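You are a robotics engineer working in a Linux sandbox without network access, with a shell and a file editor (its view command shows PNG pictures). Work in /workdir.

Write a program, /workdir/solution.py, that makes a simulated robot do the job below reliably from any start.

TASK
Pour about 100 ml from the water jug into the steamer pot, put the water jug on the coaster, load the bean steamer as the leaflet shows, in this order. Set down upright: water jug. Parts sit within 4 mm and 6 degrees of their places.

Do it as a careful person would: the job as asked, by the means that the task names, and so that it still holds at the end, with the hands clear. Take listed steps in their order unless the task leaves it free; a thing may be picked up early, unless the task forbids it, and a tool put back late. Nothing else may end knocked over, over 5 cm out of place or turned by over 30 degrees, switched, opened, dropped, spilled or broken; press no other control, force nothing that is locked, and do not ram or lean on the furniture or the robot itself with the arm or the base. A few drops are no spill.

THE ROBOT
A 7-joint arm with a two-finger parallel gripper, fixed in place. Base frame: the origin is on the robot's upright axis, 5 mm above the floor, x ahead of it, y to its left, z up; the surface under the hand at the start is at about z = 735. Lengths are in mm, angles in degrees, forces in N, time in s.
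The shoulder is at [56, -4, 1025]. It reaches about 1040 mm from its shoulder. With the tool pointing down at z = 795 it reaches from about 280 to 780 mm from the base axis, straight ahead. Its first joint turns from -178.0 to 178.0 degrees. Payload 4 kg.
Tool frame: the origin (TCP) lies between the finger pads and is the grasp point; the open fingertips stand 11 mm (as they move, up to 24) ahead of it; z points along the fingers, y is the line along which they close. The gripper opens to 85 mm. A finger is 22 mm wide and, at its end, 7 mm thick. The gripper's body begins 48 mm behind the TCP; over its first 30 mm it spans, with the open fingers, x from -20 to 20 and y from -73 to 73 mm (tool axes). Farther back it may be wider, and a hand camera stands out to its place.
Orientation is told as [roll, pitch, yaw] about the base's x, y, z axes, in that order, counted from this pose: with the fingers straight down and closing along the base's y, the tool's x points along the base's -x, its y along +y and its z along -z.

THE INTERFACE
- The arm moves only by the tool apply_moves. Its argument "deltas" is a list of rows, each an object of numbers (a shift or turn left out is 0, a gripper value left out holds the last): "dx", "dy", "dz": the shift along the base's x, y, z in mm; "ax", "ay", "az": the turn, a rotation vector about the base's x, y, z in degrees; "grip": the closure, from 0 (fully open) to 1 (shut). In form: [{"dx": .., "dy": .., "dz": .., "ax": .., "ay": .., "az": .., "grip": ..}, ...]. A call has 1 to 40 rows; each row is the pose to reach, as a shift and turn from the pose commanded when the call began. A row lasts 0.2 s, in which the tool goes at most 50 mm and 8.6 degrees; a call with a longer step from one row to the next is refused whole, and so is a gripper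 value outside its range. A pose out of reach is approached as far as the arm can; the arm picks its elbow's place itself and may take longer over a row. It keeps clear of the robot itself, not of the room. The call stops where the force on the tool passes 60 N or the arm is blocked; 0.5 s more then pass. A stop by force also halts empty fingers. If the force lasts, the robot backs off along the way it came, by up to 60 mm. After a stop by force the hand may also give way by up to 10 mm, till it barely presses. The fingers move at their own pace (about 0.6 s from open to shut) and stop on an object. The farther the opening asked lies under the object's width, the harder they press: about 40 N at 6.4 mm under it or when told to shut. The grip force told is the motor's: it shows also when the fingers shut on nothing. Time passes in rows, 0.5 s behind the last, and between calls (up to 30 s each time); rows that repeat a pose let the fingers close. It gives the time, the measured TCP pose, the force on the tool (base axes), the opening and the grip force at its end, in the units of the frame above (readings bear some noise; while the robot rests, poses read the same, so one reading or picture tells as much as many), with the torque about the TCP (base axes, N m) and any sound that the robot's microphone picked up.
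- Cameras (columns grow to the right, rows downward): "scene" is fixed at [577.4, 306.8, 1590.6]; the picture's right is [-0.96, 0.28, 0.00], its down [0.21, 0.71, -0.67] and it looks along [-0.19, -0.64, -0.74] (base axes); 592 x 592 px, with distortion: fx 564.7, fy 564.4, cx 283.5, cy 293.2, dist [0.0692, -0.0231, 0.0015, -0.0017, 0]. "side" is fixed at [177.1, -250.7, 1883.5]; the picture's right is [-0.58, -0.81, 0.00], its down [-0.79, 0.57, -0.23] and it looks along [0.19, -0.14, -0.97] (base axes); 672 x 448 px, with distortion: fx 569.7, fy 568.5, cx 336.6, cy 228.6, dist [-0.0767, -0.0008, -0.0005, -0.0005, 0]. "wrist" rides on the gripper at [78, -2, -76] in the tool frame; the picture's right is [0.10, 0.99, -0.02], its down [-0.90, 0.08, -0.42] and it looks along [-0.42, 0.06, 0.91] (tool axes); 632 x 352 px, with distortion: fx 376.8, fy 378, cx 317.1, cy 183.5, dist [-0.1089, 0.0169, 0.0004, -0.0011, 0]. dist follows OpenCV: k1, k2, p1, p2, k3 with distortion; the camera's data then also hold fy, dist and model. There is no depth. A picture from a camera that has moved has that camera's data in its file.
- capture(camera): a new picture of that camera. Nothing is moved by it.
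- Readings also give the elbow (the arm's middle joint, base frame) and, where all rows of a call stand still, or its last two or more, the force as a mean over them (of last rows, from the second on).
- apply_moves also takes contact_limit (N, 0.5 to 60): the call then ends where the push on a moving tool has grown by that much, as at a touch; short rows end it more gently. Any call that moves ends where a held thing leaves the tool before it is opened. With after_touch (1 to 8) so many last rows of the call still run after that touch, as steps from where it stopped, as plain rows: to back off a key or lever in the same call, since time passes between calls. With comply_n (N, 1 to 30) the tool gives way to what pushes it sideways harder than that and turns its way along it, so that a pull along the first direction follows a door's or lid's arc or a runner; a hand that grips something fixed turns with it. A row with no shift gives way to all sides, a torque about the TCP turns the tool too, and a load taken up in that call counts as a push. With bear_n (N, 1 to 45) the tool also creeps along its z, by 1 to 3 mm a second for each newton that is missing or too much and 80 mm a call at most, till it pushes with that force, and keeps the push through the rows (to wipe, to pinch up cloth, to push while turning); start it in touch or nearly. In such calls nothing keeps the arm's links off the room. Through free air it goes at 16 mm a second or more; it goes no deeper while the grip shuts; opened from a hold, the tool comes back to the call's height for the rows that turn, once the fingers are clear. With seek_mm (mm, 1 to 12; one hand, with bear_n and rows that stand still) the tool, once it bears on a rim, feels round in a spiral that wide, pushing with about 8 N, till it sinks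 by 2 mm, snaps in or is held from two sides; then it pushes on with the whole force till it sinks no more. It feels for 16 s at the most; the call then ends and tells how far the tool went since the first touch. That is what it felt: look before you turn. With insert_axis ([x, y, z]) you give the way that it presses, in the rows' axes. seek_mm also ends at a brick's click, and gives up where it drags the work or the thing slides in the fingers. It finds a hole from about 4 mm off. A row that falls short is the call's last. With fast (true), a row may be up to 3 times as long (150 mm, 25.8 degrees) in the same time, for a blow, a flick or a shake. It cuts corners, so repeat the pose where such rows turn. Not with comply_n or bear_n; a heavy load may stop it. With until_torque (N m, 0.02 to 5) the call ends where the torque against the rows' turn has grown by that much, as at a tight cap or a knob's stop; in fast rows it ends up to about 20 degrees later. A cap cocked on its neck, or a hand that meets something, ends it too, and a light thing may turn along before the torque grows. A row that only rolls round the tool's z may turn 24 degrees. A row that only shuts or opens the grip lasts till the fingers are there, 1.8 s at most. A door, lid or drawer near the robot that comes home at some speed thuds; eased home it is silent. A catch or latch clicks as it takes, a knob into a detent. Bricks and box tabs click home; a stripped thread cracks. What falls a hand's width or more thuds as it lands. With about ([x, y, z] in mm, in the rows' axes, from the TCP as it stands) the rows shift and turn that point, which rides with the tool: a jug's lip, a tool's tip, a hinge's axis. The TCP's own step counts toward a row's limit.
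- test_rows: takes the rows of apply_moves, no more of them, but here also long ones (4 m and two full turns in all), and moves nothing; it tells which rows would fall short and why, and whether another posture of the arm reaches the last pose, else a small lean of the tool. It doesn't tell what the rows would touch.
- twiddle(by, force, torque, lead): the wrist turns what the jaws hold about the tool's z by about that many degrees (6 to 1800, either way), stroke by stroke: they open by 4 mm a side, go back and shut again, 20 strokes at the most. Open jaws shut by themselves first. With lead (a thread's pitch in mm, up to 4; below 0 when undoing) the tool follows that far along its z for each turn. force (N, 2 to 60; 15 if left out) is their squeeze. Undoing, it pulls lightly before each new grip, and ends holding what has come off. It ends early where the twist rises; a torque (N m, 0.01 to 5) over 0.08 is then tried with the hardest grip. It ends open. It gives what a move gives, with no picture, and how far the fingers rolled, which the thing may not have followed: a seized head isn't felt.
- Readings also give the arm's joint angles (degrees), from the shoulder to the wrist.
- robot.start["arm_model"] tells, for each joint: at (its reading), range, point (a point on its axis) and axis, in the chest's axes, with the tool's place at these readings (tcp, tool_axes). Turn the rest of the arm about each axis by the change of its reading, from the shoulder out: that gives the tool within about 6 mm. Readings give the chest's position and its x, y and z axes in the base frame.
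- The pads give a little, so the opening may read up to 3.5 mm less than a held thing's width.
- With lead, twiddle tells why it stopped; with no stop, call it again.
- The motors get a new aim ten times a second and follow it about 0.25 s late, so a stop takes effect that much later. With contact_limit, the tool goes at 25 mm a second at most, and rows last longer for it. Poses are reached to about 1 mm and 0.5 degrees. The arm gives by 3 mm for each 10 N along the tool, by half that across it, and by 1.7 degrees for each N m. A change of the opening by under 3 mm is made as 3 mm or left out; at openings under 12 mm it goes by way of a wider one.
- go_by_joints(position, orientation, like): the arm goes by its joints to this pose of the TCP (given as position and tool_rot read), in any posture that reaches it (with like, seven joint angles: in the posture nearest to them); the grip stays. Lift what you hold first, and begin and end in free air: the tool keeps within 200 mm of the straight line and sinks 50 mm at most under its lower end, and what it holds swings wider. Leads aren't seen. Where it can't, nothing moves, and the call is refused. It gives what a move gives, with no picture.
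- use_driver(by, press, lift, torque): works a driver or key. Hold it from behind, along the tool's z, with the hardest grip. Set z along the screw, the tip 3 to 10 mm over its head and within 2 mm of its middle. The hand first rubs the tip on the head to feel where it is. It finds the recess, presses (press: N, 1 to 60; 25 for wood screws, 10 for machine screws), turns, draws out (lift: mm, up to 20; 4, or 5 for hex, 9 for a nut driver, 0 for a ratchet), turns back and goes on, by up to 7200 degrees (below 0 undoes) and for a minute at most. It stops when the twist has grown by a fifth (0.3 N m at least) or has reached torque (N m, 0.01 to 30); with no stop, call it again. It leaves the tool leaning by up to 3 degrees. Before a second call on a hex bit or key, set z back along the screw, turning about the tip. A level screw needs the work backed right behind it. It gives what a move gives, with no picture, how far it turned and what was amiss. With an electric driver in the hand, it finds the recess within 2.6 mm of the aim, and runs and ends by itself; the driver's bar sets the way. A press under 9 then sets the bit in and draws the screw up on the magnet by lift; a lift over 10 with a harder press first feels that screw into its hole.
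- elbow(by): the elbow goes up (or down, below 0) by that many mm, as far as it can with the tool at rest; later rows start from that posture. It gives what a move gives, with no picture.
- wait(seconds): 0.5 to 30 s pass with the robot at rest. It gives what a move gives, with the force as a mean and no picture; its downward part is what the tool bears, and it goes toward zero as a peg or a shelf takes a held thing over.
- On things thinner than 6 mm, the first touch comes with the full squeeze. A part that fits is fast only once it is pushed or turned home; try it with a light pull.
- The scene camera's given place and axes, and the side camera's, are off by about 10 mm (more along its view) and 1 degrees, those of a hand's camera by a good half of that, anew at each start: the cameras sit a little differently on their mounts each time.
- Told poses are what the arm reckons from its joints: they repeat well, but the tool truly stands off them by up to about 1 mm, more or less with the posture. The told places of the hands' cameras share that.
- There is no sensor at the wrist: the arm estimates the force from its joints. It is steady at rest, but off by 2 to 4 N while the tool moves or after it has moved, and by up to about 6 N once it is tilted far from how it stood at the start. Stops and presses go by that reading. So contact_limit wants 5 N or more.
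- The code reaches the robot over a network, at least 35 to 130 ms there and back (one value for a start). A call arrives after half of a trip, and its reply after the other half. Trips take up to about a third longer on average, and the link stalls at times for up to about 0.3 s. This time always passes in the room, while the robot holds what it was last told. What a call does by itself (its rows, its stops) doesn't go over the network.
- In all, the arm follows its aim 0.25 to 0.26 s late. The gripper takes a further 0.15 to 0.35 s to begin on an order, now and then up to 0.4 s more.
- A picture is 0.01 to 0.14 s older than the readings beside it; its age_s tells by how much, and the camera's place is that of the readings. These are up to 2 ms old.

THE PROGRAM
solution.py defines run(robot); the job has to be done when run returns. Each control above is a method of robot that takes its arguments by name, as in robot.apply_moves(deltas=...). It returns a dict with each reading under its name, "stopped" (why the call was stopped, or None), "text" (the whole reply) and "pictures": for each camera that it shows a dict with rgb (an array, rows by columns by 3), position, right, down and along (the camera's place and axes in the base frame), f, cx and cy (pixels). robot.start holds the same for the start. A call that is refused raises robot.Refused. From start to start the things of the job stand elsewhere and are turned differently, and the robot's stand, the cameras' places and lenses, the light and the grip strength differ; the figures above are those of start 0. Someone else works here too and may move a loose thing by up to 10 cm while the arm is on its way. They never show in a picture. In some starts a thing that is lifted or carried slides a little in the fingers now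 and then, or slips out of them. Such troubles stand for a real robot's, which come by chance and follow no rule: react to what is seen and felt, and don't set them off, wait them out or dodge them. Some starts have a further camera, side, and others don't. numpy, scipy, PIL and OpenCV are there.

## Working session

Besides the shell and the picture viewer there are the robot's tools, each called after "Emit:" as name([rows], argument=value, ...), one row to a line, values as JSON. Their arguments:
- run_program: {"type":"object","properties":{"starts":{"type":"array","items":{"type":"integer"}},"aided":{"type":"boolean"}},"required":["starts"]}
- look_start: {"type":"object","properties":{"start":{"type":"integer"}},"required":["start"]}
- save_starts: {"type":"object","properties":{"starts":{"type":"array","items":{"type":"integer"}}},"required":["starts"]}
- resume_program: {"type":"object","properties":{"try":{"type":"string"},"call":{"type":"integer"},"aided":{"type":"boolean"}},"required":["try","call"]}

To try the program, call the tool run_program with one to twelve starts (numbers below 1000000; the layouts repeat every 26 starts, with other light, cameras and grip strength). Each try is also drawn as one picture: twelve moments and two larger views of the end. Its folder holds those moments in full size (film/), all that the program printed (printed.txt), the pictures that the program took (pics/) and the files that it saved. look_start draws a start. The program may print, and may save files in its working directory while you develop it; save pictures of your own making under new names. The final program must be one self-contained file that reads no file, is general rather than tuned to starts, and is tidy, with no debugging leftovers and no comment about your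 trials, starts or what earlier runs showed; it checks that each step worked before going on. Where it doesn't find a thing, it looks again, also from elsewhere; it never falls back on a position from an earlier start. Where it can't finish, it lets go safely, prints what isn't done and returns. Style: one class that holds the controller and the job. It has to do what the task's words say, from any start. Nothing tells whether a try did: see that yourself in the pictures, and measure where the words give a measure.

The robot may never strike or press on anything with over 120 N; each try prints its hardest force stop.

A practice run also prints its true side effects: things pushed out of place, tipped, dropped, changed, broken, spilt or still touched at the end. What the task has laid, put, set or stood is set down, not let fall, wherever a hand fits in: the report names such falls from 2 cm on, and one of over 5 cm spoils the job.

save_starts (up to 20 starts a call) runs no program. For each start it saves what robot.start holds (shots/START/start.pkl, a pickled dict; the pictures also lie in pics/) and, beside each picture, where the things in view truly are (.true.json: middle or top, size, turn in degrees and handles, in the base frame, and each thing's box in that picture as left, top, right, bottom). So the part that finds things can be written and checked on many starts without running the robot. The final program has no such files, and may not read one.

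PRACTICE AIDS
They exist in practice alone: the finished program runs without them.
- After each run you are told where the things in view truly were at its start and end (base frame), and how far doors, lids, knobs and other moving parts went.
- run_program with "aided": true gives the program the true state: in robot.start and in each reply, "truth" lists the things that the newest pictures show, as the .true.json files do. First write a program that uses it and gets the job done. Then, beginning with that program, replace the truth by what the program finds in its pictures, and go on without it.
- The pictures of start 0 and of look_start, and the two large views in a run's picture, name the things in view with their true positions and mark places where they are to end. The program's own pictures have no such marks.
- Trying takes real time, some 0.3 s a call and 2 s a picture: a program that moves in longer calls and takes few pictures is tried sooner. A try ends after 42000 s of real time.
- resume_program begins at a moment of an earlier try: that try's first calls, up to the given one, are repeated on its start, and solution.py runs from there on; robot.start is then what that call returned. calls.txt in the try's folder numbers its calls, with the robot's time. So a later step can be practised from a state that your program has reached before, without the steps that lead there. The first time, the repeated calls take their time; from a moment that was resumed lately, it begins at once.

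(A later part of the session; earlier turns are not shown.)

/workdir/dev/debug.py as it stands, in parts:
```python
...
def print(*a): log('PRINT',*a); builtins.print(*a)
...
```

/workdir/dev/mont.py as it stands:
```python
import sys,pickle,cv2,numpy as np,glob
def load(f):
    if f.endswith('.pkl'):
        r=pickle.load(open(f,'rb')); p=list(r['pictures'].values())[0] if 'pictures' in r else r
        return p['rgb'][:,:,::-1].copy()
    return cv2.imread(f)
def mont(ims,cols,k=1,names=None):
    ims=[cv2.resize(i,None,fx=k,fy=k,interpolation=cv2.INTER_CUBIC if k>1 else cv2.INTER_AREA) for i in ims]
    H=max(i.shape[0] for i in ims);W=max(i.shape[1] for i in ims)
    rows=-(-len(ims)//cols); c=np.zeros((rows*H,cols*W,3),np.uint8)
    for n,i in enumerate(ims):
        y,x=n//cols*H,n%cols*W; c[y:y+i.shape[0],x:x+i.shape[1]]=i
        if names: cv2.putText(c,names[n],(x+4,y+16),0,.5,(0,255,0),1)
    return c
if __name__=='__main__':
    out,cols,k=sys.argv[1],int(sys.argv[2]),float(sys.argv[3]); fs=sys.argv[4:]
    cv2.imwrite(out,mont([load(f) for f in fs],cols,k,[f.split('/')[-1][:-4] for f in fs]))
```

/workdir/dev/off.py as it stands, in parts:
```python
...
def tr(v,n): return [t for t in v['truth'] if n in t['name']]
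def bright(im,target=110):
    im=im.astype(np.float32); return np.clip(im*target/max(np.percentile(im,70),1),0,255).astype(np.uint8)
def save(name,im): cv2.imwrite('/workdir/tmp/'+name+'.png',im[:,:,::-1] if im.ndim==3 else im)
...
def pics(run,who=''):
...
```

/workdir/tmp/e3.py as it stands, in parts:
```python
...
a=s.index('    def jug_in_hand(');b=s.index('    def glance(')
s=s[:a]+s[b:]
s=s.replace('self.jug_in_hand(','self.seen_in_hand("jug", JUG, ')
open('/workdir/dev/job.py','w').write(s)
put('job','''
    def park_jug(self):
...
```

```bash
cd /workdir && cat dev/ed.py dev/lg dev/f; ls runs/018_start85; cat runs/018_start85/printed.txt; dev/lg 018_start85 'pour' 210 | sed -n 1,200p | cut -c1-220 | tail -70
```

```text
def rep(name,*pairs):
    p=f'/workdir/dev/{name}.py';s=open(p).read()
    for a,b in zip(pairs[::2],pairs[1::2]):
        assert s.count(a)==1,(name,s.count(a),a);s=s.replace(a,b)
    open(p,'w').write(s)
def put(name,text):
    """replace functions/methods by name"""
    import re
    p=f'/workdir/dev/{name}.py';s=open(p).read()
    m=re.match(r'\n*( *)def (\w+)',text);ind,fn=m.groups()
    a=s.index(f'\n{ind}def {fn}(')+1
    e=re.search(r'\n\n+ {0,%d}[^ \n]'%len(ind),s[a:]);b=a+e.start() if e else len(s.rstrip('\n'))
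    open(p,'w').write(s[:a]+text.strip('\n')+s[b:])
#!/bin/bash
grep -E "${2:-^  =|=====|STOP|PRINT|REFUS}" /workdir/runs/$1/log.txt | sed -E 's/stopped in row ([0-9]+): the force on the tool changed by as much.*/touch r\1/; s/  +/ /g' | cut -c1-${3:-230}
#!/bin/bash
sed -E 's/ q \[[^]]*\]//; s/stopped in row ([0-9]+): the force on the tool changed by as much.*/touch r\1/; s/ ([a-z_]+\/)+([a-z_]+\/[a-z_]+ )/ \2/; s/  +/ /g' | cut -c1-${1:-190}
calls.txt
film
film.png
log.txt
meta.pkl
pics
printed.txt
solution.py
The water is poured, the jug is on the coaster and the steamer is loaded.
===== 2 pour the water call 95
#96 pour/locate/inspect_round/look/picture_from/travel/glide t 157.2 [660.8, -251.3, 956.0] [-0.2, 24.2, 156.8] F [0.7, -2.4, -0.8] w 85.2 0.1 q [-16, 34, 11, 80, -10, 41, 7] 
#97 pour/locate/inspect_round/look/picture_from/travel/sweep t 159.4 [536.7, -89.0, 979.3] [0.2, 24.1, 169.4] F [0.0, -3.1, 0.2] w 85.2 0.0 q [-3, 13, 8, 110, -4, 32, 3] 
#98 PIC25 pour/locate/inspect_round/look/picture_from/snap
#99 pour/take_jug/locate/inspect_round/look/picture_from/travel/sweep t 162.5 [439.6, -438.2, 954.8] [-0.4, 23.9, 130.9] F [0.3, -1.0, 0.4] w 85.2 0.0 q [-37, 26, 18, 95, -16, 35, 13] 
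#100 pour/take_jug/locate/inspect_round/look/picture_from/travel/raise_elbow t 163.4 [439.4, -438.1, 954.8] [-0.3, 23.9, 131.0] F [0.2, -1.1, 0.7] w 85.2 0.1 q [-36, 26, 18, 95, -16, 35, 13] 
#101 pour/take_jug/locate/inspect_round/look/picture_from/travel/glide t 164.8 [438.9, -437.2, 904.0] [-0.1, 24.3, 130.5] F [0.3, -2.4, 0.2] w 85.2 0.0 q [-38, 30, 15, 100, -18, 26, 16] 
#102 PIC26 pour/take_jug/locate/inspect_round/look/picture_from/snap
#103 pour/take_jug/inspect_jug/locate/inspect_round/look/picture_from/travel/glide t 166.4 [439.4, -436.7, 955.6] [-0.1, 24.3, 130.6] F [0.2, -1.9, -0.7] w 85.2 0.0 q [-36, 26, 18, 96, -15, 35, 13] 
#104 pour/take_jug/inspect_jug/locate/inspect_round/look/picture_from/travel/sweep t 168.2 [585.1, -453.7, 955.3] [0.1, 23.6, 138.9] F [0.2, -1.8, -0.3] w 85.2 0.0 q [-31, 41, 17, 69, -16, 47, 10] 
#105 pour/take_jug/inspect_jug/locate/inspect_round/look/picture_from/travel/raise_elbow t 169.1 [584.6, -454.0, 955.2] [0.0, 23.8, 138.9] F [0.2, -1.8, -0.3] w 85.2 0.1 q [-31, 40, 17, 69, -16, 47, 10] 
#106 pour/take_jug/inspect_jug/locate/inspect_round/look/picture_from/travel/glide t 170.1 [584.1, -453.3, 934.1] [0.2, 24.1, 139.0] F [1.1, -2.1, 0.6] w 85.2 0.0 q [-31, 41, 17, 72, -17, 43, 11] 
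#107 PIC27 pour/take_jug/inspect_jug/locate/inspect_round/look/picture_from/snap
#108 pour/take_jug/inspect_jug/look/picture_from/travel/glide t 171.4 [584.7, -453.3, 956.7] [0.2, 24.2, 139.0] F [-0.6, -1.7, -1.5] w 85.2 0.0 q [-31, 40, 17, 70, -16, 47, 10] 
#109 pour/take_jug/inspect_jug/look/picture_from/travel/sweep t 173.8 [525.3, -479.4, 955.0] [0.1, 48.0, 179.2] F [1.9, -3.1, 0.9] w 85.2 0.1 q [-86, 48, -42, 83, -20, 32, 76] 
#110 pour/take_jug/inspect_jug/look/picture_from/travel/raise_elbow t 176.1 [525.8, -479.2, 954.7] [0.0, 48.0, 179.1] F [0.9, -3.0, 1.6] w 85.2 0.0 q [-66, 40, -4, 84, -59, 46, 102] 
#111 pour/take_jug/inspect_jug/look/picture_from/travel/glide t 177.7 [526.1, -479.4, 885.4] [0.0, 48.0, 179.0] F [-1.0, -3.5, 1.7] w 85.2 0.2 q [-67, 47, -6, 87, -65, 41, 113] 
#112 PIC28 pour/take_jug/inspect_jug/look/picture_from/snap
#113 pour/take_jug/grip_jug/take/set_opening t 179.5 [526.1, -479.4, 885.9] [0.0, 48.0, 179.1] F [-1.0, -3.5, 1.7] w 18.7 0.0 q [-67, 47, -6, 87, -65, 41, 113] 
#114 pour/take_jug/grip_jug/take/travel/glide t 181.1 [526.1, -479.5, 955.6] [0.1, 47.9, 179.1] F [0.2, -3.3, 0.3] w 18.7 0.1 q [-65, 40, -3, 84, -59, 46, 102] 
#115 pour/take_jug/grip_jug/take/travel/go_by_joints t 187.8 [522.7, -498.3, 905.4] [-7.2, 65.9, 139.2] F [-0.2, -6.0, -0.6] w 18.7 0.1 q [-57, 44, 0, 113, 30, -46, -14] 
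#116 pour/take_jug/grip_jug/take/travel/glide t 189.6 [522.4, -498.7, 820.8] [-7.2, 65.9, 139.3] F [1.0, -5.6, -0.1] w 18.7 0.0 q [-56, 56, 0, 112, 27, -56, -9] 
#117 PIC29 pour/take_jug/grip_jug/take/snap
#118 pour/take_jug/grip_jug/take/glide t 191.0 [533.4, -506.2, 814.4] [-7.2, 65.9, 139.3] F [0.0, -4.9, -0.2] w 18.7 0.1 q [-56, 58, 0, 109, 26, -55, -9] 
#119 pour/take_jug/grip_jug/take/feel/glide t 194.4 [569.1, -528.7, 796.2] [-7.6, 65.5, 138.9] F [-0.8, -4.3, 0.7] w 18.7 0.0 q [-54, 61, 0, 100, 26, -49, -11] 
#120 pour/take_jug/grip_jug/take/set_opening t 195.8 [568.2, -529.4, 796.3] [-7.7, 65.5, 138.9] F [-0.6, -4.1, 0.5] w 10.1 74.4 q [-54, 61, 0, 100, 26, -49, -11] 
#121 pour/take_jug/glide t 197.8 [568.1, -528.9, 826.7] [-7.6, 65.6, 139.4] F [-0.4, -4.8, -3.1] w 10.1 74.4 q [-54, 57, 0, 102, 28, -47, -14] 
#122 pour/bring_jug_over_pot/glance/travel/glide t 200.0 [568.4, -529.2, 905.1] [-7.6, 65.6, 139.3] F [1.3, -5.3, -3.0] w 10.1 74.8 q [-55, 48, -1, 103, 32, -39, -19] 
#123 pour/bring_jug_over_pot/glance/travel/sweep t 208.4 [549.8, 135.8, 950.2] [-7.6, 65.5, 135.8] F [1.6, -5.3, -0.7] w 10.1 75.0 q [45, 37, -4, 115, -95, -68, 25] 
#124 PIC30 pour/bring_jug_over_pot/glance/snap
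#125 pour/bring_jug_over_pot/travel/sweep t 212.3 [500.8, -126.8, 904.6] [-8.1, 65.4, 111.9] F [1.5, -3.9, -2.7] w 10.1 74.5 q [25, 40, 6, 131, -84, -60, 4] 
#126 pour/bring_jug_over_pot/travel/glide t 213.3 [501.1, -126.9, 901.4] [-7.4, 65.4, 112.6] F [0.7, -4.4, -1.8] w 10.1 74.6 q [25, 41, 6, 131, -83, -60, 4] 
#127 PIC31 pour/bring_jug_over_pot/snap
#128 pour/bring_jug_over_pot/glance/travel/sweep t 217.2 [549.5, 135.8, 950.5] [-8.1, 65.8, 135.5] F [-0.1, -4.6, -2.9] w 10.1 74.7 q [46, 37, -4, 115, -95, -68, 24] 
#129 PIC32 pour/bring_jug_over_pot/glance/snap
#130 pour/bring_jug_over_pot/travel/sweep t 221.2 [501.8, -126.8, 905.7] [-7.8, 65.4, 111.9] F [0.9, -4.5, -1.7] w 10.1 74.5 q [25, 40, 5, 131, -84, -61, 5] 
#131 pour/bring_jug_over_pot/travel/glide t 222.2 [501.4, -125.9, 901.5] [-7.4, 65.4, 112.9] F [1.1, -4.3, -1.4] w 10.1 75.3 q [25, 41, 5, 131, -83, -61, 4] 
#132 PIC33 pour/bring_jug_over_pot/snap
#133 pour/tip_jug t 226.5 [511.0, -121.3, 912.4] [70.2, 37.5, 178.4] F [-0.4, -3.9, -0.9] w 9.6 74.7 q [26, 50, 4, 109, -108, -76, 71] 
#134 pour/tip_jug t 234.3 [511.4, -120.7, 912.9] [69.2, 37.6, 177.7] F [1.4, -2.7, -0.9] w 9.6 74.5 q [26, 50, 4, 109, -109, -75, 71] 
#135 pour/tip_jug t 238.9 [501.2, -127.0, 901.0] [-7.0, 65.7, 112.6] F [-0.3, -4.8, -0.8] w 9.6 74.8 q [26, 41, 7, 131, -84, -60, 4] 
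#136 pour/tip_jug t 241.5 [501.2, -127.1, 901.6] [-7.8, 65.6, 111.8] F [-0.1, -4.5, -1.2] w 9.6 74.7 q [26, 41, 7, 131, -84, -60, 4] 
#137 PIC34 pour/snap
#138 pour/glance/travel/sweep t 245.3 [549.2, 135.7, 950.3] [-7.2, 65.4, 136.4] F [0.4, -6.1, -0.1] w 9.6 74.6 q [46, 37, -3, 115, -96, -68, 25] 
#139 PIC35 pour/glance/snap
 = pour water_volume 32.93 
#140 pour/bring_jug_over_pot/glance/travel/sweep t 247.0 [549.3, 135.5, 949.5] [-7.8, 65.6, 135.8] F [0.8, -5.9, 0.1] w 9.6 74.8 q [46, 37, -3, 116, -95, -68, 25] 
#141 PIC36 pour/bring_jug_over_pot/glance/snap
#142 pour/bring_jug_over_pot/travel/sweep t 251.2 [506.4, -134.6, 905.8] [-7.6, 65.5, 112.3] F [0.9, -3.5, -1.5] w 9.6 74.5 q [24, 40, 6, 131, -83, -60, 5] 
#143 pour/bring_jug_over_pot/travel/glide t 252.1 [506.0, -133.5, 901.1] [-7.7, 65.5, 112.3] F [0.5, -4.7, -1.5] w 9.6 74.9 q [24, 41, 6, 131, -82, -60, 4] 
#144 PIC37 pour/bring_jug_over_pot/snap
#145 pour/tip_jug t 256.4 [515.4, -128.6, 911.4] [69.1, 37.9, 177.5] F [-1.5, -4.8, -2.0] w 9.6 74.1 q [26, 50, 6, 109, -108, -74, 71] 
#146 pour/tip_jug t 264.2 [515.3, -128.7, 911.9] [69.9, 37.3, 178.2] F [0.2, -4.0, 0.0] w 9.6 74.7 q [26, 50, 6, 109, -108, -74, 72] 
#147 pour/tip_jug t 268.8 [506.3, -134.0, 901.5] [-7.2, 65.5, 112.6] F [-0.3, -4.8, -1.2] w 9.6 74.8 q [25, 41, 8, 130, -83, -59, 4] 
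#148 pour/tip_jug t 271.4 [506.3, -134.1, 901.3] [-7.1, 65.5, 112.7] F [-0.2, -4.8, -1.2] w 9.6 74.5 q [25, 41, 8, 130, -82, -59, 4] 
#149 PIC38 pour/snap
#150 pour/glance/travel/sweep t 275.3 [549.1, 135.9, 949.7] [-7.9, 65.6, 135.9] F [0.3, -4.6, -0.1] w 9.6 74.7 q [47, 37, -2, 116, -95, -67, 25] 
#151 PIC39 pour/glance/snap
 = pour water_volume 91.26 
PRINT The water is poured, the jug is on the coaster and the steamer is loaded.
```

```bash
cd /workdir && awk '/===== 2/,/===== 4/' runs/018_start85/log.txt | grep -E '^  =|PIC' | dev/f 170; python3 - <<'E'
exec(open('dev/off.py').read())
V=pics('018*85','pour')
for v in V:
    j=tr(v,'jug'); p=tr(v,'pot')
    print(v['i'], [(u['centre'],u['yaw'],u['tilt'],{k:u[k] for k in u if k not in ('centre','yaw','tilt','name','box','size','foot_top_z','handles')}) for u in j][:1], [u['centre'] for u in p])
ims=[bright(v['rgb']) for v in V if v['i'] in (30,31,32,33,34,35,36,37,38,39)]
save('a',np.vstack([np.hstack(ims[i:i+2]) for i in range(0,10,2)]))
E
```

```text
#98 PIC25 pour/locate/inspect_round/look/picture_from/snap
 = inspect_round fit_basket None 
 = inspect_round pot (<[580.3 -98.4 740.3] 1.8 q0.54>, view) err [-0.7 0.6 0.3] -0.2 tilt 0
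#102 PIC26 pour/take_jug/locate/inspect_round/look/picture_from/snap
 = inspect_round coaster (<[ 466.3 -472. 740.3] 0.0 q0.63>, view) err [-0.7 1. 0.3] 35.0 tilt 0
 = choose first bundle (0, 0, 0) 
 = choose second bundle (180, 10, 0) 
 = choose third bundle (0, 0, 0) 
 = choose fourth bundle (180, 0, 0) 
#107 PIC27 pour/take_jug/inspect_jug/locate/inspect_round/look/picture_from/snap
 = inspect_round jug (<[ 616.1 -482.7 740.3] 235.9 q0.46>, view) err [-1.2 0.9 0.3] -0.1 tilt 0
#112 PIC28 pour/take_jug/inspect_jug/look/picture_from/snap
 = inspect_jug settle <[ 616.4 -483. 740.1] 235.3 q0.42> moved [ 0.3 -0.2 -0.3] -0.6
 = inspect_jug water_level (39.00, 0.19) 
 = inspect_jug water_volume 121.20 
#117 PIC29 pour/take_jug/grip_jug/take/snap
 = take jug None <[ 615.6 -483. 740.3] 235.9 q0.28>err [-1.7 0.6 0.3] -0.1 tilt 0
#124 PIC30 pour/bring_jug_over_pot/glance/snap
 = INHAND jug [ 0.2 0.9 -0.1] tilt 0
 = seen_in_hand jug <[599.9 178.9 894. ] -127.8 q0.32> 
#127 PIC31 pour/bring_jug_over_pot/snap
 = INHAND jug [0.1 0.8 0.1] tilt 0
 = bring_jug_over_pot settle <[580.4 -97. 740.3] 1.8 q0.12> moved [0.2 1.4 0. ] 0.0
#129 PIC32 pour/bring_jug_over_pot/glance/snap
 = INHAND jug [-0.5 1.4 -0.3] tilt 0
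 = seen_in_hand jug <[598.9 179.3 894.4] -128.0 q0.32> 
#132 PIC33 pour/bring_jug_over_pot/snap
 = INHAND jug [0.1 1.2 0.2] tilt 0
 = bring_jug_over_pot settle <[580.5 -96.7 740.3] 1.8 q0.14> moved [0.3 1.6 0. ] 0.0
#137 PIC34 pour/snap
 = INHAND SLID jug [-3.8 1. -5.3] tilt 1
#139 PIC35 pour/glance/snap
 = INHAND SLID jug [-4.3 1. -5.2] tilt 1
 = seen_in_hand jug <[ 560.5 -100.8 845.4] -151.8 q0.35> 
 = seen_in_hand jug <[592.9 183.5 893.5] -127.1 q0.37> 
 = pour water_volume 32.93 
#141 PIC36 pour/bring_jug_over_pot/glance/snap
 = INHAND SLID jug [-3.9 1. -5.7] tilt 1
 = seen_in_hand jug <[592.2 183.5 893.6] -127.2 q0.38> 
#144 PIC37 pour/bring_jug_over_pot/snap
 = INHAND SLID jug [-4.2 0.7 -4.9] tilt 1
 = bring_jug_over_pot settle <[579.1 -96.7 740.3] 1.8 q0.25> moved [-1.2 1.7 0. ] 0.0
#149 PIC38 pour/snap
 = INHAND SLID jug [-4.1 1.1 -4.9] tilt 1
#151 PIC39 pour/glance/snap
 = INHAND SLID jug [-3.9 1.2 -5.1] tilt 1
 = seen_in_hand jug <[ 565.9 -108. 844.4] -151.8 q0.34> 
 = seen_in_hand jug <[590.9 183.5 894.2] -126.6 q0.39> 
 = pour water_volume 91.26 
#154 PIC40 park_jug/glance/snap
 = INHAND SLID jug [-3.5 0.8 -5.1] tilt 1
#158 PIC41 park_jug/snap
 = INHAND SLID jug [-3.5 1.2 -5.9] tilt 1
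 = seen_in_hand jug <[ 463.2 -465.2 780.5] -164.9 q0.41> 
 = lower 0.95 
#167 PIC42 park_jug/locate/inspect_round/look/picture_from/snap
 = inspect_round jug (<[ 470.2 -475.3 746.3] 190.8 q0.47>, view) err [-0.9 1.5 0.3] -0.2 tilt 0
 = park_jug settle <[ 467.1 -471.9 740.3] 0.0 q0.38> moved [0.8 0.1 0. ] 0.0
#171 PIC43 park_jug/take_jug/locate/inspect_round/look/picture_from/snap
 = inspect_round coaster (<[ 466. -471.6 740.3] 0.0 q0.39>, view) err [-1. 1.4 0.3] 35.0 tilt 0
 = choose first bundle (0, 0, 0) 
 = choose second bundle (180, 10, 0) 
 = choose third bundle (0, 0, 0) 
 = choose fourth bundle (180, 0, 0) 
#175 PIC44 park_jug/take_jug/inspect_jug/locate/inspect_round/look/picture_from/snap
 = inspect_round jug (<[ 470. -475.4 746.3] 190.8 q0.47>, view) err [-1.1 1.4 0.3] -0.2 tilt 0
#180 PIC45 park_jug/take_jug/grip_jug/take/snap
 = take jug None <[ 470.3 -474.9 746.3] 190.8 q0.29>err [-0.7 1.9 0.3] -0.2 tilt 0
#187 PIC46 park_jug/glance/snap
 = INHAND jug [-0.5 0.6 -1.1] tilt 0
#190 PIC47 park_jug/snap
 = INHAND jug [-0.1 -0. 0.1] tilt 1
 = seen_in_hand jug <[ 466.6 -470.7 780.6] -164.3 q0.38> 
 = lower -0.36 
#199 PIC48 park_jug/locate/inspect_round/look/picture_from/snap
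 = inspect_round jug (<[ 465.1 -473. 746.3] 196.1 q0.46>, view) err [-0.8 0.9 0.3] 0.1 tilt 0
 = park_jug settle <[ 467.1 -471.7 740.3] 0.0 q0.17> moved [ 1. -0.1 0. ] 0.0
25 [([611.0, -493.0, 787.0], -124.0, 0, {})] [[581.0, -99.0, 775.0]]
26 [([611.0, -493.0, 787.0], -124.0, 0, {})] [[581.0, -99.0, 775.0]]
27 [([611.0, -493.0, 787.0], -124.0, 0, {})] [[581.0, -99.0, 775.0]]
28 [([611.0, -493.0, 787.0], -124.0, 0, {})] [[581.0, -99.0, 775.0]]
29 [([611.0, -493.0, 787.0], -124.0, 0, {})] [[581.0, -99.0, 775.0]]
30 [([594.0, 169.0, 941.0], -127.0, 0, {})] [[581.0, -99.0, 775.0]]
31 [([555.0, -114.0, 892.0], -151.0, 0, {})] [[581.0, -99.0, 775.0]]
32 [([593.0, 169.0, 941.0], -127.0, 0, {})] [[581.0, -99.0, 775.0]]
33 [([555.0, -113.0, 892.0], -151.0, 0, {})] [[581.0, -99.0, 775.0]]
34 [([552.0, -109.0, 891.0], -152.0, 1, {})] [[581.0, -99.0, 775.0]]
35 [([588.0, 173.0, 939.0], -128.0, 1, {})] [[581.0, -99.0, 775.0]]
36 [([588.0, 173.0, 939.0], -128.0, 1, {})] [[581.0, -99.0, 775.0]]
37 [([557.0, -115.0, 890.0], -151.0, 1, {})] [[581.0, -99.0, 775.0]]
38 [([557.0, -116.0, 890.0], -151.0, 1, {})] [[581.0, -99.0, 775.0]]
39 [([588.0, 173.0, 939.0], -128.0, 1, {})] [[581.0, -99.0, 775.0]]
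```

View /workdir/tmp/a.png

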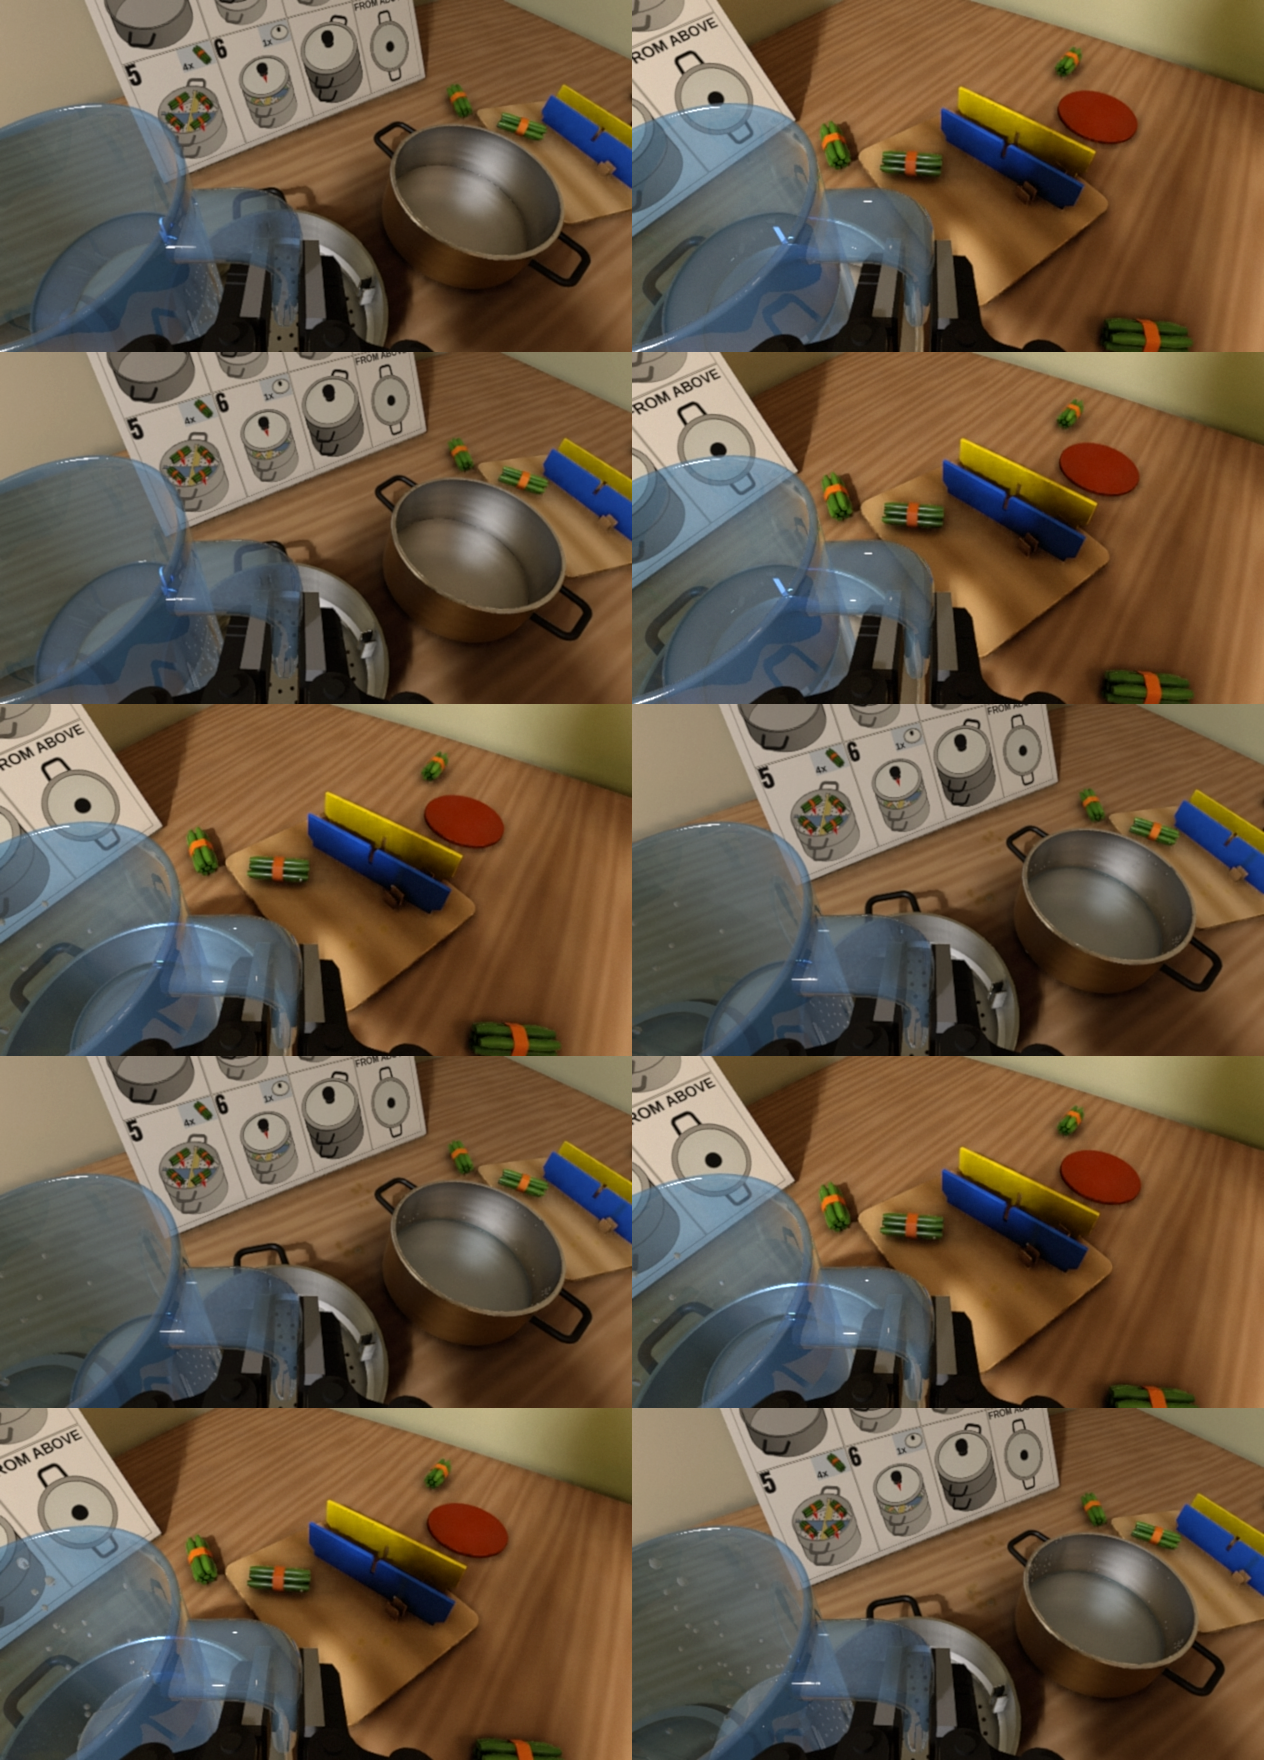

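```bash
cd /workdir && for d in runs/01[3-8]*; do echo $(basename $d) $(grep -E 'water_volume' $d/log.txt | awk '{print $NF}'); done | awk 'NF>2{printf "%s %s %s d=%.0f %s; ", $1,$2,$3,$2-$3,$4}'; ls runs/018_start85/film
```

```text
015_start28 122.10 35.34 d=87 ; 015_start29 121.20 21.78 d=99 ; 015_start33 120.30 24.15 d=96 ; 015_start34 121.20 268.43 d=-147 20.99; 015_start37 122.10 22.57 d=100 ; 015_start39 120.30 20.20 d=100 ; 015_start40 120.30 17.84 d=102 ; 015_start53 121.20 12.36 d=109 ; 015_start62 121.20 20.99 d=100 ; 016_start34 121.20 20.20 d=101 ; 016_start37 121.20 24.95 d=96 ; 016_start55 119.41 19.41 d=100 ; 016_start56 120.30 22.57 d=98 ; 016_start58 121.20 20.20 d=101 ; 016_start62 121.20 21.78 d=99 ; 018_start78 120.30 19.41 d=101 ; 018_start79 120.30 24.15 d=96 ; 018_start80 122.10 19.41 d=103 ; 018_start83 121.20 20.99 d=100 ; 018_start85 121.20 32.93 d=88 91.26; 018_start86 120.30 32.93 d=87 82.66; 018_start87 121.20 21.78 d=99 ; 018_start88 120.30 28.92 d=91 10.03; 018_start90 120.30 28.13 d=92 ; 018_start93 120.30 23.36 d=97 ; 00_0s.png
01_41s.png
02_70s.png
03_110s.png
04_140s.png
05_198s.png
06_247s.png
07_351s.png
08_439s.png
09_611s.png
10_716s.png
11_808s.png
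```

View /workdir/runs/018_start85/film.png

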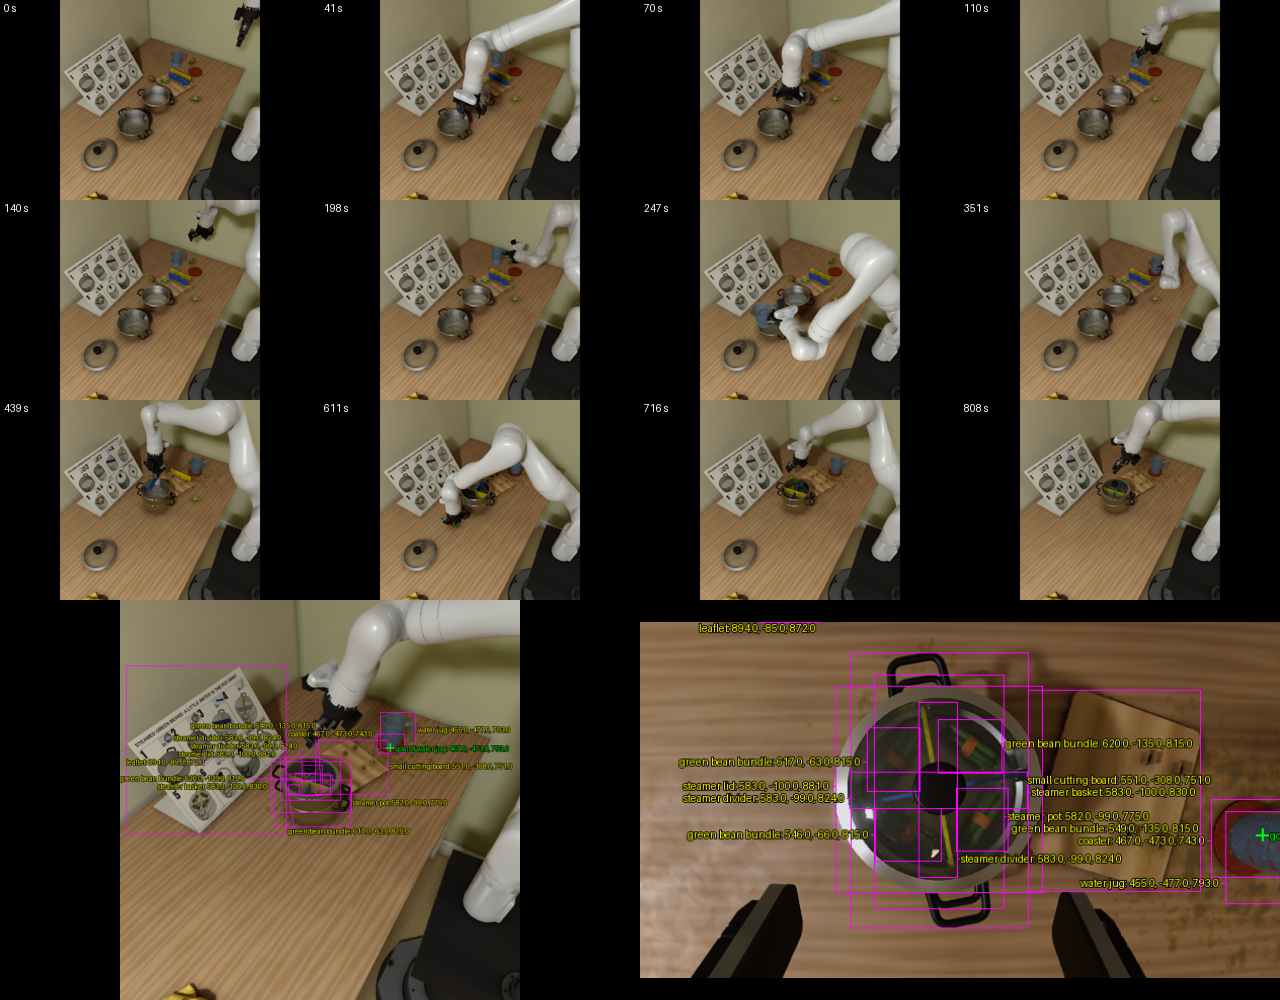

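```bash
cd /workdir && python3 - <<'E'
exec(open('dev/off.py').read())
V=pics('018*85')
ims=[bright(v['rgb']) for v in V if v['i'] in (26,40,41,42,48,49)]
save('a',np.vstack([np.hstack(ims[i:i+2]) for i in range(0,6,2)]))
E
```

```text
(no output)
```

View /workdir/tmp/a.png

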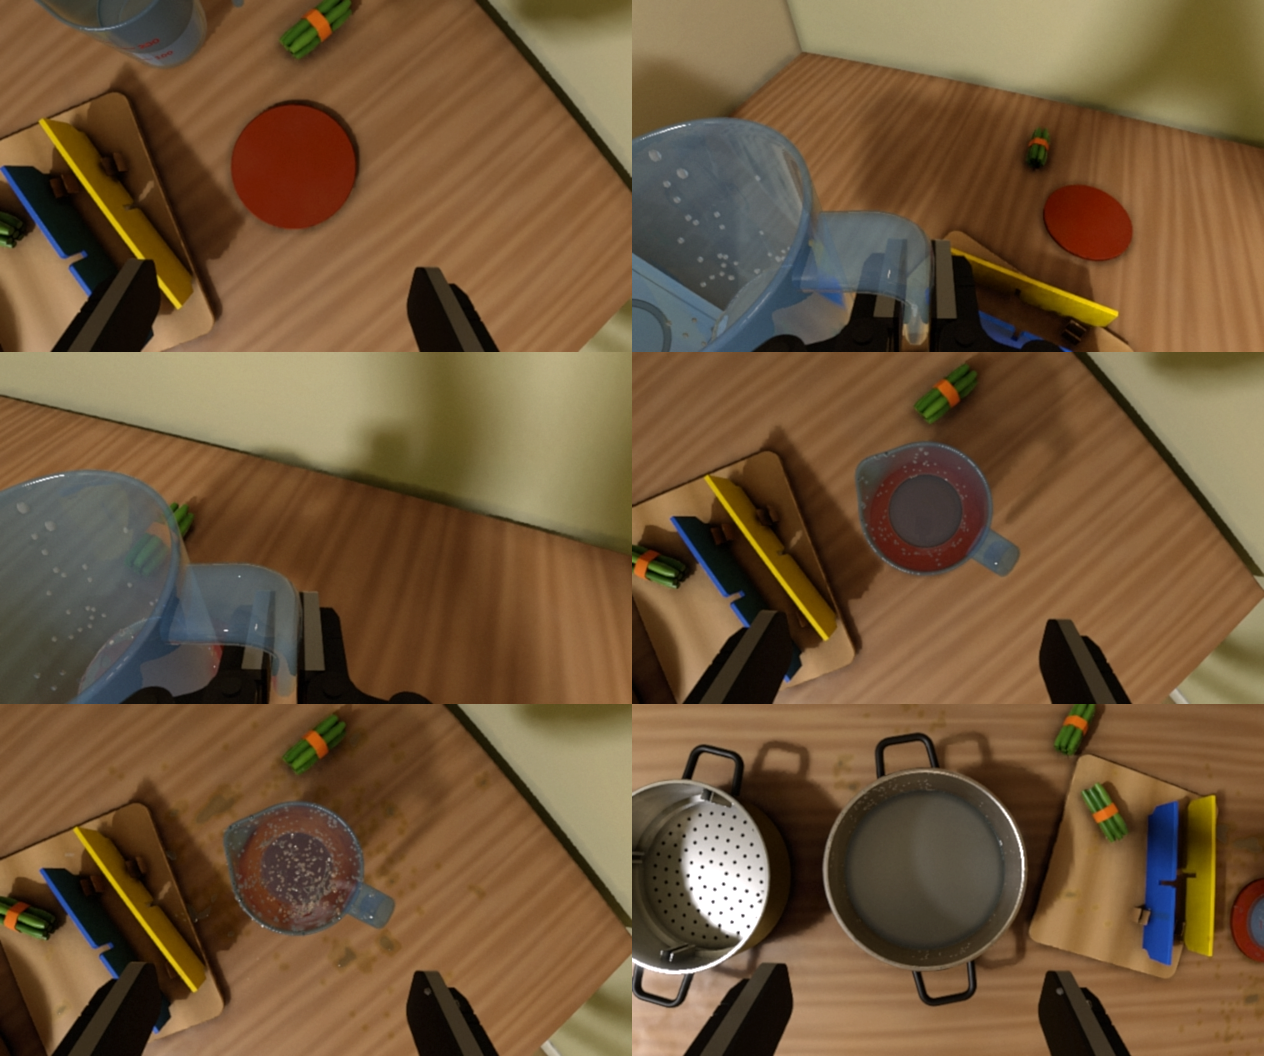

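```bash
cd /workdir && awk '/===== 3/,/===== 4/' runs/018_start85/log.txt | grep -E '^#(15[6-9]|16[0-4]|17[6-9]|18|19)' | dev/f 190; python3 - <<'E'
exec(open('dev/off.py').read())
V=pics('018*85')
ims=[bright(v['rgb']) for v in V if v['i'] in (44,45,46,47)]
save('a',np.vstack([np.hstack(ims[i:i+2]) for i in range(0,4,2)]))
E
```

```text
#156 travel/raise_elbow t 287.2 [400.6, -476.7, 905.7] [-7.3, 65.5, 98.8] F [0.5, -4.1, -2.3] w 9.6 74.4 
#157 travel/glide t 289.2 [399.8, -477.7, 837.0] [-8.1, 65.4, 98.6] F [0.8, -4.2, -1.0] w 9.6 74.8 
#158 PIC41 park_jug/snap
#159 park_jug/glide t 291.1 [402.9, -483.8, 820.6] [-8.0, 65.3, 98.6] F [0.3, -3.7, -1.9] w 9.6 74.4 
#160 feel/glide t 294.2 [402.7, -484.5, 803.8] [-8.9, 65.4, 97.6] F [-1.4, -3.6, 0.8] w 9.6 75.0 STOP touch r13
#161 release/set_opening t 295.4 [402.7, -484.4, 803.7] [-7.8, 65.6, 98.7] F [-1.0, -3.6, 0.3] w 19.2 0.1 
#162 release/glide t 297.8 [390.5, -444.1, 800.1] [-7.8, 65.6, 98.7] F [0.6, -4.7, -0.2] w 19.2 0.2 
#163 travel/glide t 299.6 [390.6, -443.3, 905.1] [-7.8, 65.6, 98.7] F [-0.1, -4.7, -1.2] w 19.2 0.0 
#164 travel/go_by_joints t 305.1 [439.2, -438.3, 955.2] [-0.2, 24.1, 130.5] F [1.1, -0.7, -0.7] w 19.2 0.0 
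#176 take/set_opening t 317.5 [443.5, -441.6, 941.1] [-0.2, 24.2, 130.8] F [0.9, -1.0, 0.3] w 19.7 0.1 
#177 travel/glide t 318.5 [443.2, -441.2, 954.9] [-0.2, 24.2, 130.8] F [0.8, -1.9, -1.2] w 19.7 0.0 
#178 travel/go_by_joints t 324.1 [392.5, -420.2, 904.7] [-7.5, 65.7, 93.9] F [1.2, -3.6, -0.6] w 19.7 0.1 
#179 travel/glide t 325.6 [392.7, -420.2, 827.3] [-7.6, 65.8, 93.8] F [0.8, -4.1, 3.0] w 19.7 0.0 
#180 PIC45 park_jug/take_jug/grip_jug/take/snap
#181 take/glide t 327.1 [396.0, -433.8, 820.4] [-7.5, 65.7, 93.9] F [-0.2, -3.8, 1.9] w 19.7 0.1 
#182 feel/glide t 330.5 [404.4, -473.6, 803.0] [-6.4, 66.0, 94.9] F [1.0, -3.3, 0.8] w 19.7 0.2 
#183 take/set_opening t 332.1 [404.5, -473.5, 803.2] [-6.7, 65.9, 94.6] F [1.1, -3.6, 1.2] w 10.1 74.4 
#184 take_jug/glide t 334.1 [404.4, -473.2, 832.8] [-6.1, 66.0, 95.2] F [0.4, -4.0, -1.4] w 10.1 74.3 
#185 travel/glide t 336.1 [404.9, -473.5, 905.5] [-6.1, 65.9, 95.2] F [0.7, -4.2, -2.6] w 10.1 75.2 
#186 travel/sweep t 339.7 [589.1, -265.3, 950.0] [-7.4, 66.0, 97.9] F [1.0, -5.2, -1.8] w 10.1 74.8 
#187 PIC46 park_jug/glance/snap
#188 travel/sweep t 343.8 [399.8, -476.2, 905.3] [-6.9, 65.9, 99.4] F [1.4, -3.3, -2.2] w 10.1 74.8 
#189 travel/glide t 346.0 [400.2, -475.3, 838.3] [-6.8, 66.0, 99.5] F [0.4, -4.4, -0.7] w 10.1 74.7 
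#190 PIC47 park_jug/snap
#191 park_jug/glide t 347.9 [399.5, -476.3, 821.6] [-6.7, 65.9, 99.6] F [0.3, -3.6, -0.3] w 10.1 74.2 
#192 feel/glide t 351.3 [399.9, -476.8, 803.7] [-7.9, 66.1, 98.5] F [0.2, -2.9, 1.7] w 10.1 74.4 STOP touch r14
#193 release/set_opening t 352.5 [399.6, -476.2, 803.0] [-6.4, 65.8, 99.8] F [0.7, -2.9, 0.4] w 18.7 0.0 
#194 release/glide t 354.9 [388.2, -436.7, 798.7] [-6.4, 65.8, 99.9] F [0.5, -4.4, -0.3] w 18.7 0.1 
#195 travel/glide t 356.6 [388.1, -435.7, 906.0] [-6.5, 65.7, 99.8] F [0.6, -3.8, -0.6] w 18.7 0.3 
#196 travel/go_by_joints t 362.4 [439.3, -437.5, 955.8] [0.2, 24.2, 130.9] F [0.9, -1.5, 0.8] w 18.7 0.1 
#197 travel/glide t 363.3 [438.6, -436.8, 939.5] [0.1, 23.7, 130.9] F [1.0, -1.6, 1.6] w 18.7 0.0 
#198 picture_from/set_opening t 365.1 [438.5, -437.8, 940.1] [-0.4, 23.9, 130.6] F [1.2, -1.8, 0.6] w 84.7 0.1 
#199 PIC48 park_jug/locate/inspect_round/look/picture_from/snap
```

View /workdir/tmp/a.png

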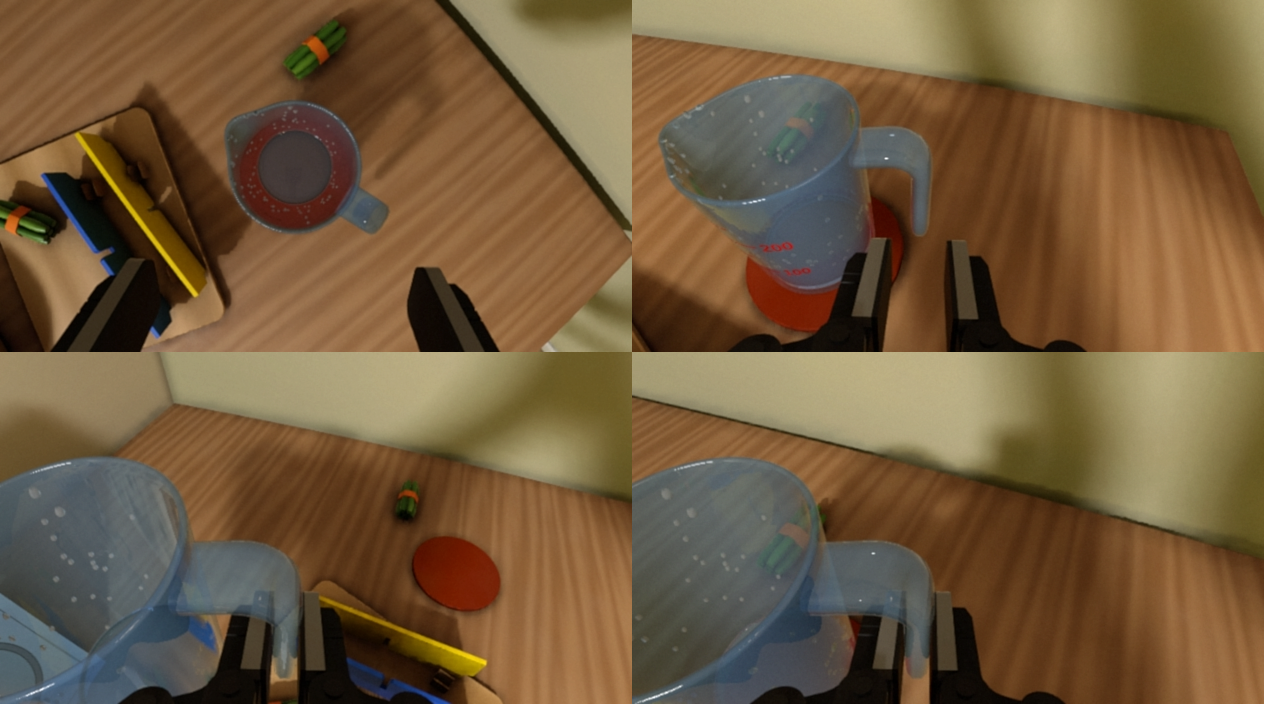

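```bash
cd /workdir && sed -n 190,197p runs/018_start85/calls.txt | cut -c1-200; cat > solution.py <<'E'
def run(robot):
    robot.wait(seconds=2)
    raise SystemExit
E
python3 - <<'E'
import cv2
im=cv2.imread('/workdir/runs/018_start85/film/07_351s.png');print(im.shape)
cv2.imwrite('/workdir/tmp/a.png',cv2.resize(im[100:330,280:520],None,fx=3,fy=3,interpolation=cv2.INTER_CUBIC))
E
```

```text
190 346.1 s capture
191 347.9 s apply_moves
192 351.3 s apply_moves
193 352.5 s apply_moves
194 354.9 s apply_moves
195 356.6 s apply_moves
196 362.4 s go_by_joints
197 363.3 s apply_moves
(400, 640, 3)
```

Emit:
resume_program(try="018_start85", call=192)

```text
start 85: the program ran to its end; ended at 354 s after 1 calls; force stops 0; side effects: st jug is still touched; picture: runs/019_start85/film.png
truly, at the start (base frame, mm): water jug middle [611.0, -493.0, 787.0], turned -124.0 degrees; steamer pot middle [581.0, -99.0, 775.0], turned -88.0 degrees; coaster middle [467.0, -473.0, 743.0], turned -125.0 degrees; steamer basket middle [607.0, 111.0, 770.0], turned -113.0 degrees; steamer lid middle [677.0, 318.0, 768.0], turned -124.0 degrees; steamer divider middle [534.0, -325.0, 768.0], turned 169.0 degrees; steamer divider middle [535.0, -368.0, 768.0], turned 170.0 degrees; green bean bundle middle [380.0, -228.0, 751.0], turned 23.0 degrees; green bean bundle middle [527.0, -563.0, 751.0], turned -95.0 degrees; green bean bundle middle [611.0, -283.0, 759.0], turned 24.0 degrees; green bean bundle middle [702.0, -271.0, 751.0], turned -37.0 degrees
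truly, at the end (base frame, mm): water jug middle [455.0, -477.0, 793.0], turned -165.0 degrees; steamer pot middle [581.0, -99.0, 775.0], turned -88.0 degrees; coaster middle [467.0, -473.0, 743.0], turned -125.0 degrees; steamer basket middle [607.0, 111.0, 770.0], turned -113.0 degrees; steamer lid middle [677.0, 318.0, 768.0], turned -124.0 degrees; steamer divider middle [534.0, -325.0, 768.0], turned 169.0 degrees; steamer divider middle [535.0, -368.0, 768.0], turned 170.0 degrees; green bean bundle middle [380.0, -228.0, 751.0], turned 23.0 degrees; green bean bundle middle [527.0, -563.0, 751.0], turned -95.0 degrees; green bean bundle middle [611.0, -283.0, 759.0], turned 24.0 degrees; green bean bundle middle [702.0, -271.0, 751.0], turned -37.0 degrees; small cutting board middle [551.0, -308.0, 751.0], turned -115.0 degrees
```

```bash
cd /workdir && cat > solution.py <<'E'
def run(robot):
    def show(r): print(r['t'],r['position'],r['tool_rot'],r['force'],r['moment'],r['grip_width'],[v for k,v in r.items() if 'sound' in k])
    show(robot.start)
    robot.capture(camera="wrist")
    show(robot.apply_moves(deltas=[{"grip":1-19/85}]))
    robot.capture(camera="wrist")
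    for i in range(4):
        show(robot.apply_moves(deltas=[{"dx":-11.4/4*f,"dy":40/4*f,"dz":-1*f} for f in (0.4,1)]))
        robot.capture(camera="wrist")
    raise SystemExit
E
```

```text
(no output)
```

Emit:
resume_program(try="018_start85", call=192)

```text
start 85: the program ran to its end; ended at 357 s after 11 calls; force stops 0; side effects: none; picture: runs/020_start85/film.png
truly, at the start (base frame, mm): water jug middle [611.0, -493.0, 787.0], turned -124.0 degrees; steamer pot middle [581.0, -99.0, 775.0], turned -88.0 degrees; coaster middle [467.0, -473.0, 743.0], turned -125.0 degrees; steamer basket middle [607.0, 111.0, 770.0], turned -113.0 degrees; steamer lid middle [677.0, 318.0, 768.0], turned -124.0 degrees; steamer divider middle [534.0, -325.0, 768.0], turned 169.0 degrees; steamer divider middle [535.0, -368.0, 768.0], turned 170.0 degrees; green bean bundle middle [380.0, -228.0, 751.0], turned 23.0 degrees; green bean bundle middle [527.0, -563.0, 751.0], turned -95.0 degrees; green bean bundle middle [611.0, -283.0, 759.0], turned 24.0 degrees; green bean bundle middle [702.0, -271.0, 751.0], turned -37.0 degrees
truly, at the end (base frame, mm): water jug middle [455.0, -477.0, 793.0], turned -164.0 degrees; steamer pot middle [581.0, -99.0, 775.0], turned -88.0 degrees; coaster middle [467.0, -473.0, 743.0], turned -125.0 degrees; steamer basket middle [607.0, 111.0, 770.0], turned -113.0 degrees; steamer lid middle [677.0, 318.0, 768.0], turned -124.0 degrees; steamer divider middle [534.0, -325.0, 768.0], turned 169.0 degrees; steamer divider middle [535.0, -368.0, 768.0], turned 170.0 degrees; green bean bundle middle [380.0, -228.0, 751.0], turned 23.0 degrees; green bean bundle middle [527.0, -563.0, 751.0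], turned -95.0 degrees; green bean bundle middle [611.0, -283.0, 759.0], turned 24.0 degrees; green bean bundle middle [702.0, -271.0, 751.0], turned -37.0 degrees; small cutting board middle [551.0, -308.0, 751.0], turned -115.0 degrees
351.3 [399.8, -476.8, 803.6] [-7.9, 66.1, 98.5] [0.2, -2.9, 1.7] [0.36, -0.22, 0.04] 10.1 []
352.6 [399.8, -475.8, 803.0] [-6.3, 65.8, 99.9] [0.4, -3.7, 0.3] [0.34, -0.03, 0.1] 18.7 []
353.6 [397.3, -465.7, 802.1] [-6.4, 65.7, 99.9] [0.8, -4.6, 0.3] [0.43, -0.14, 0.22] 18.7 []
354.7 [394.3, -456.6, 801.1] [-6.4, 65.8, 99.9] [0.0, -4.1, -0.5] [0.27, -0.14, 0.2] 18.7 []
355.8 [391.8, -446.3, 800.2] [-6.4, 65.8, 99.9] [0.9, -5.0, 0.4] [0.48, -0.15, 0.03] 18.7 []
356.9 [387.9, -436.1, 799.0] [-6.3, 65.8, 99.9] [0.3, -4.5, -0.8] [0.33, -0.22, 0.13] 18.7 []
```

```bash
cd /workdir && cat > solution.py <<'E'
def run(robot):
    robot.wait(seconds=2)
    robot.capture(camera="wrist")
    raise SystemExit
E
```

```text
(no output)
```

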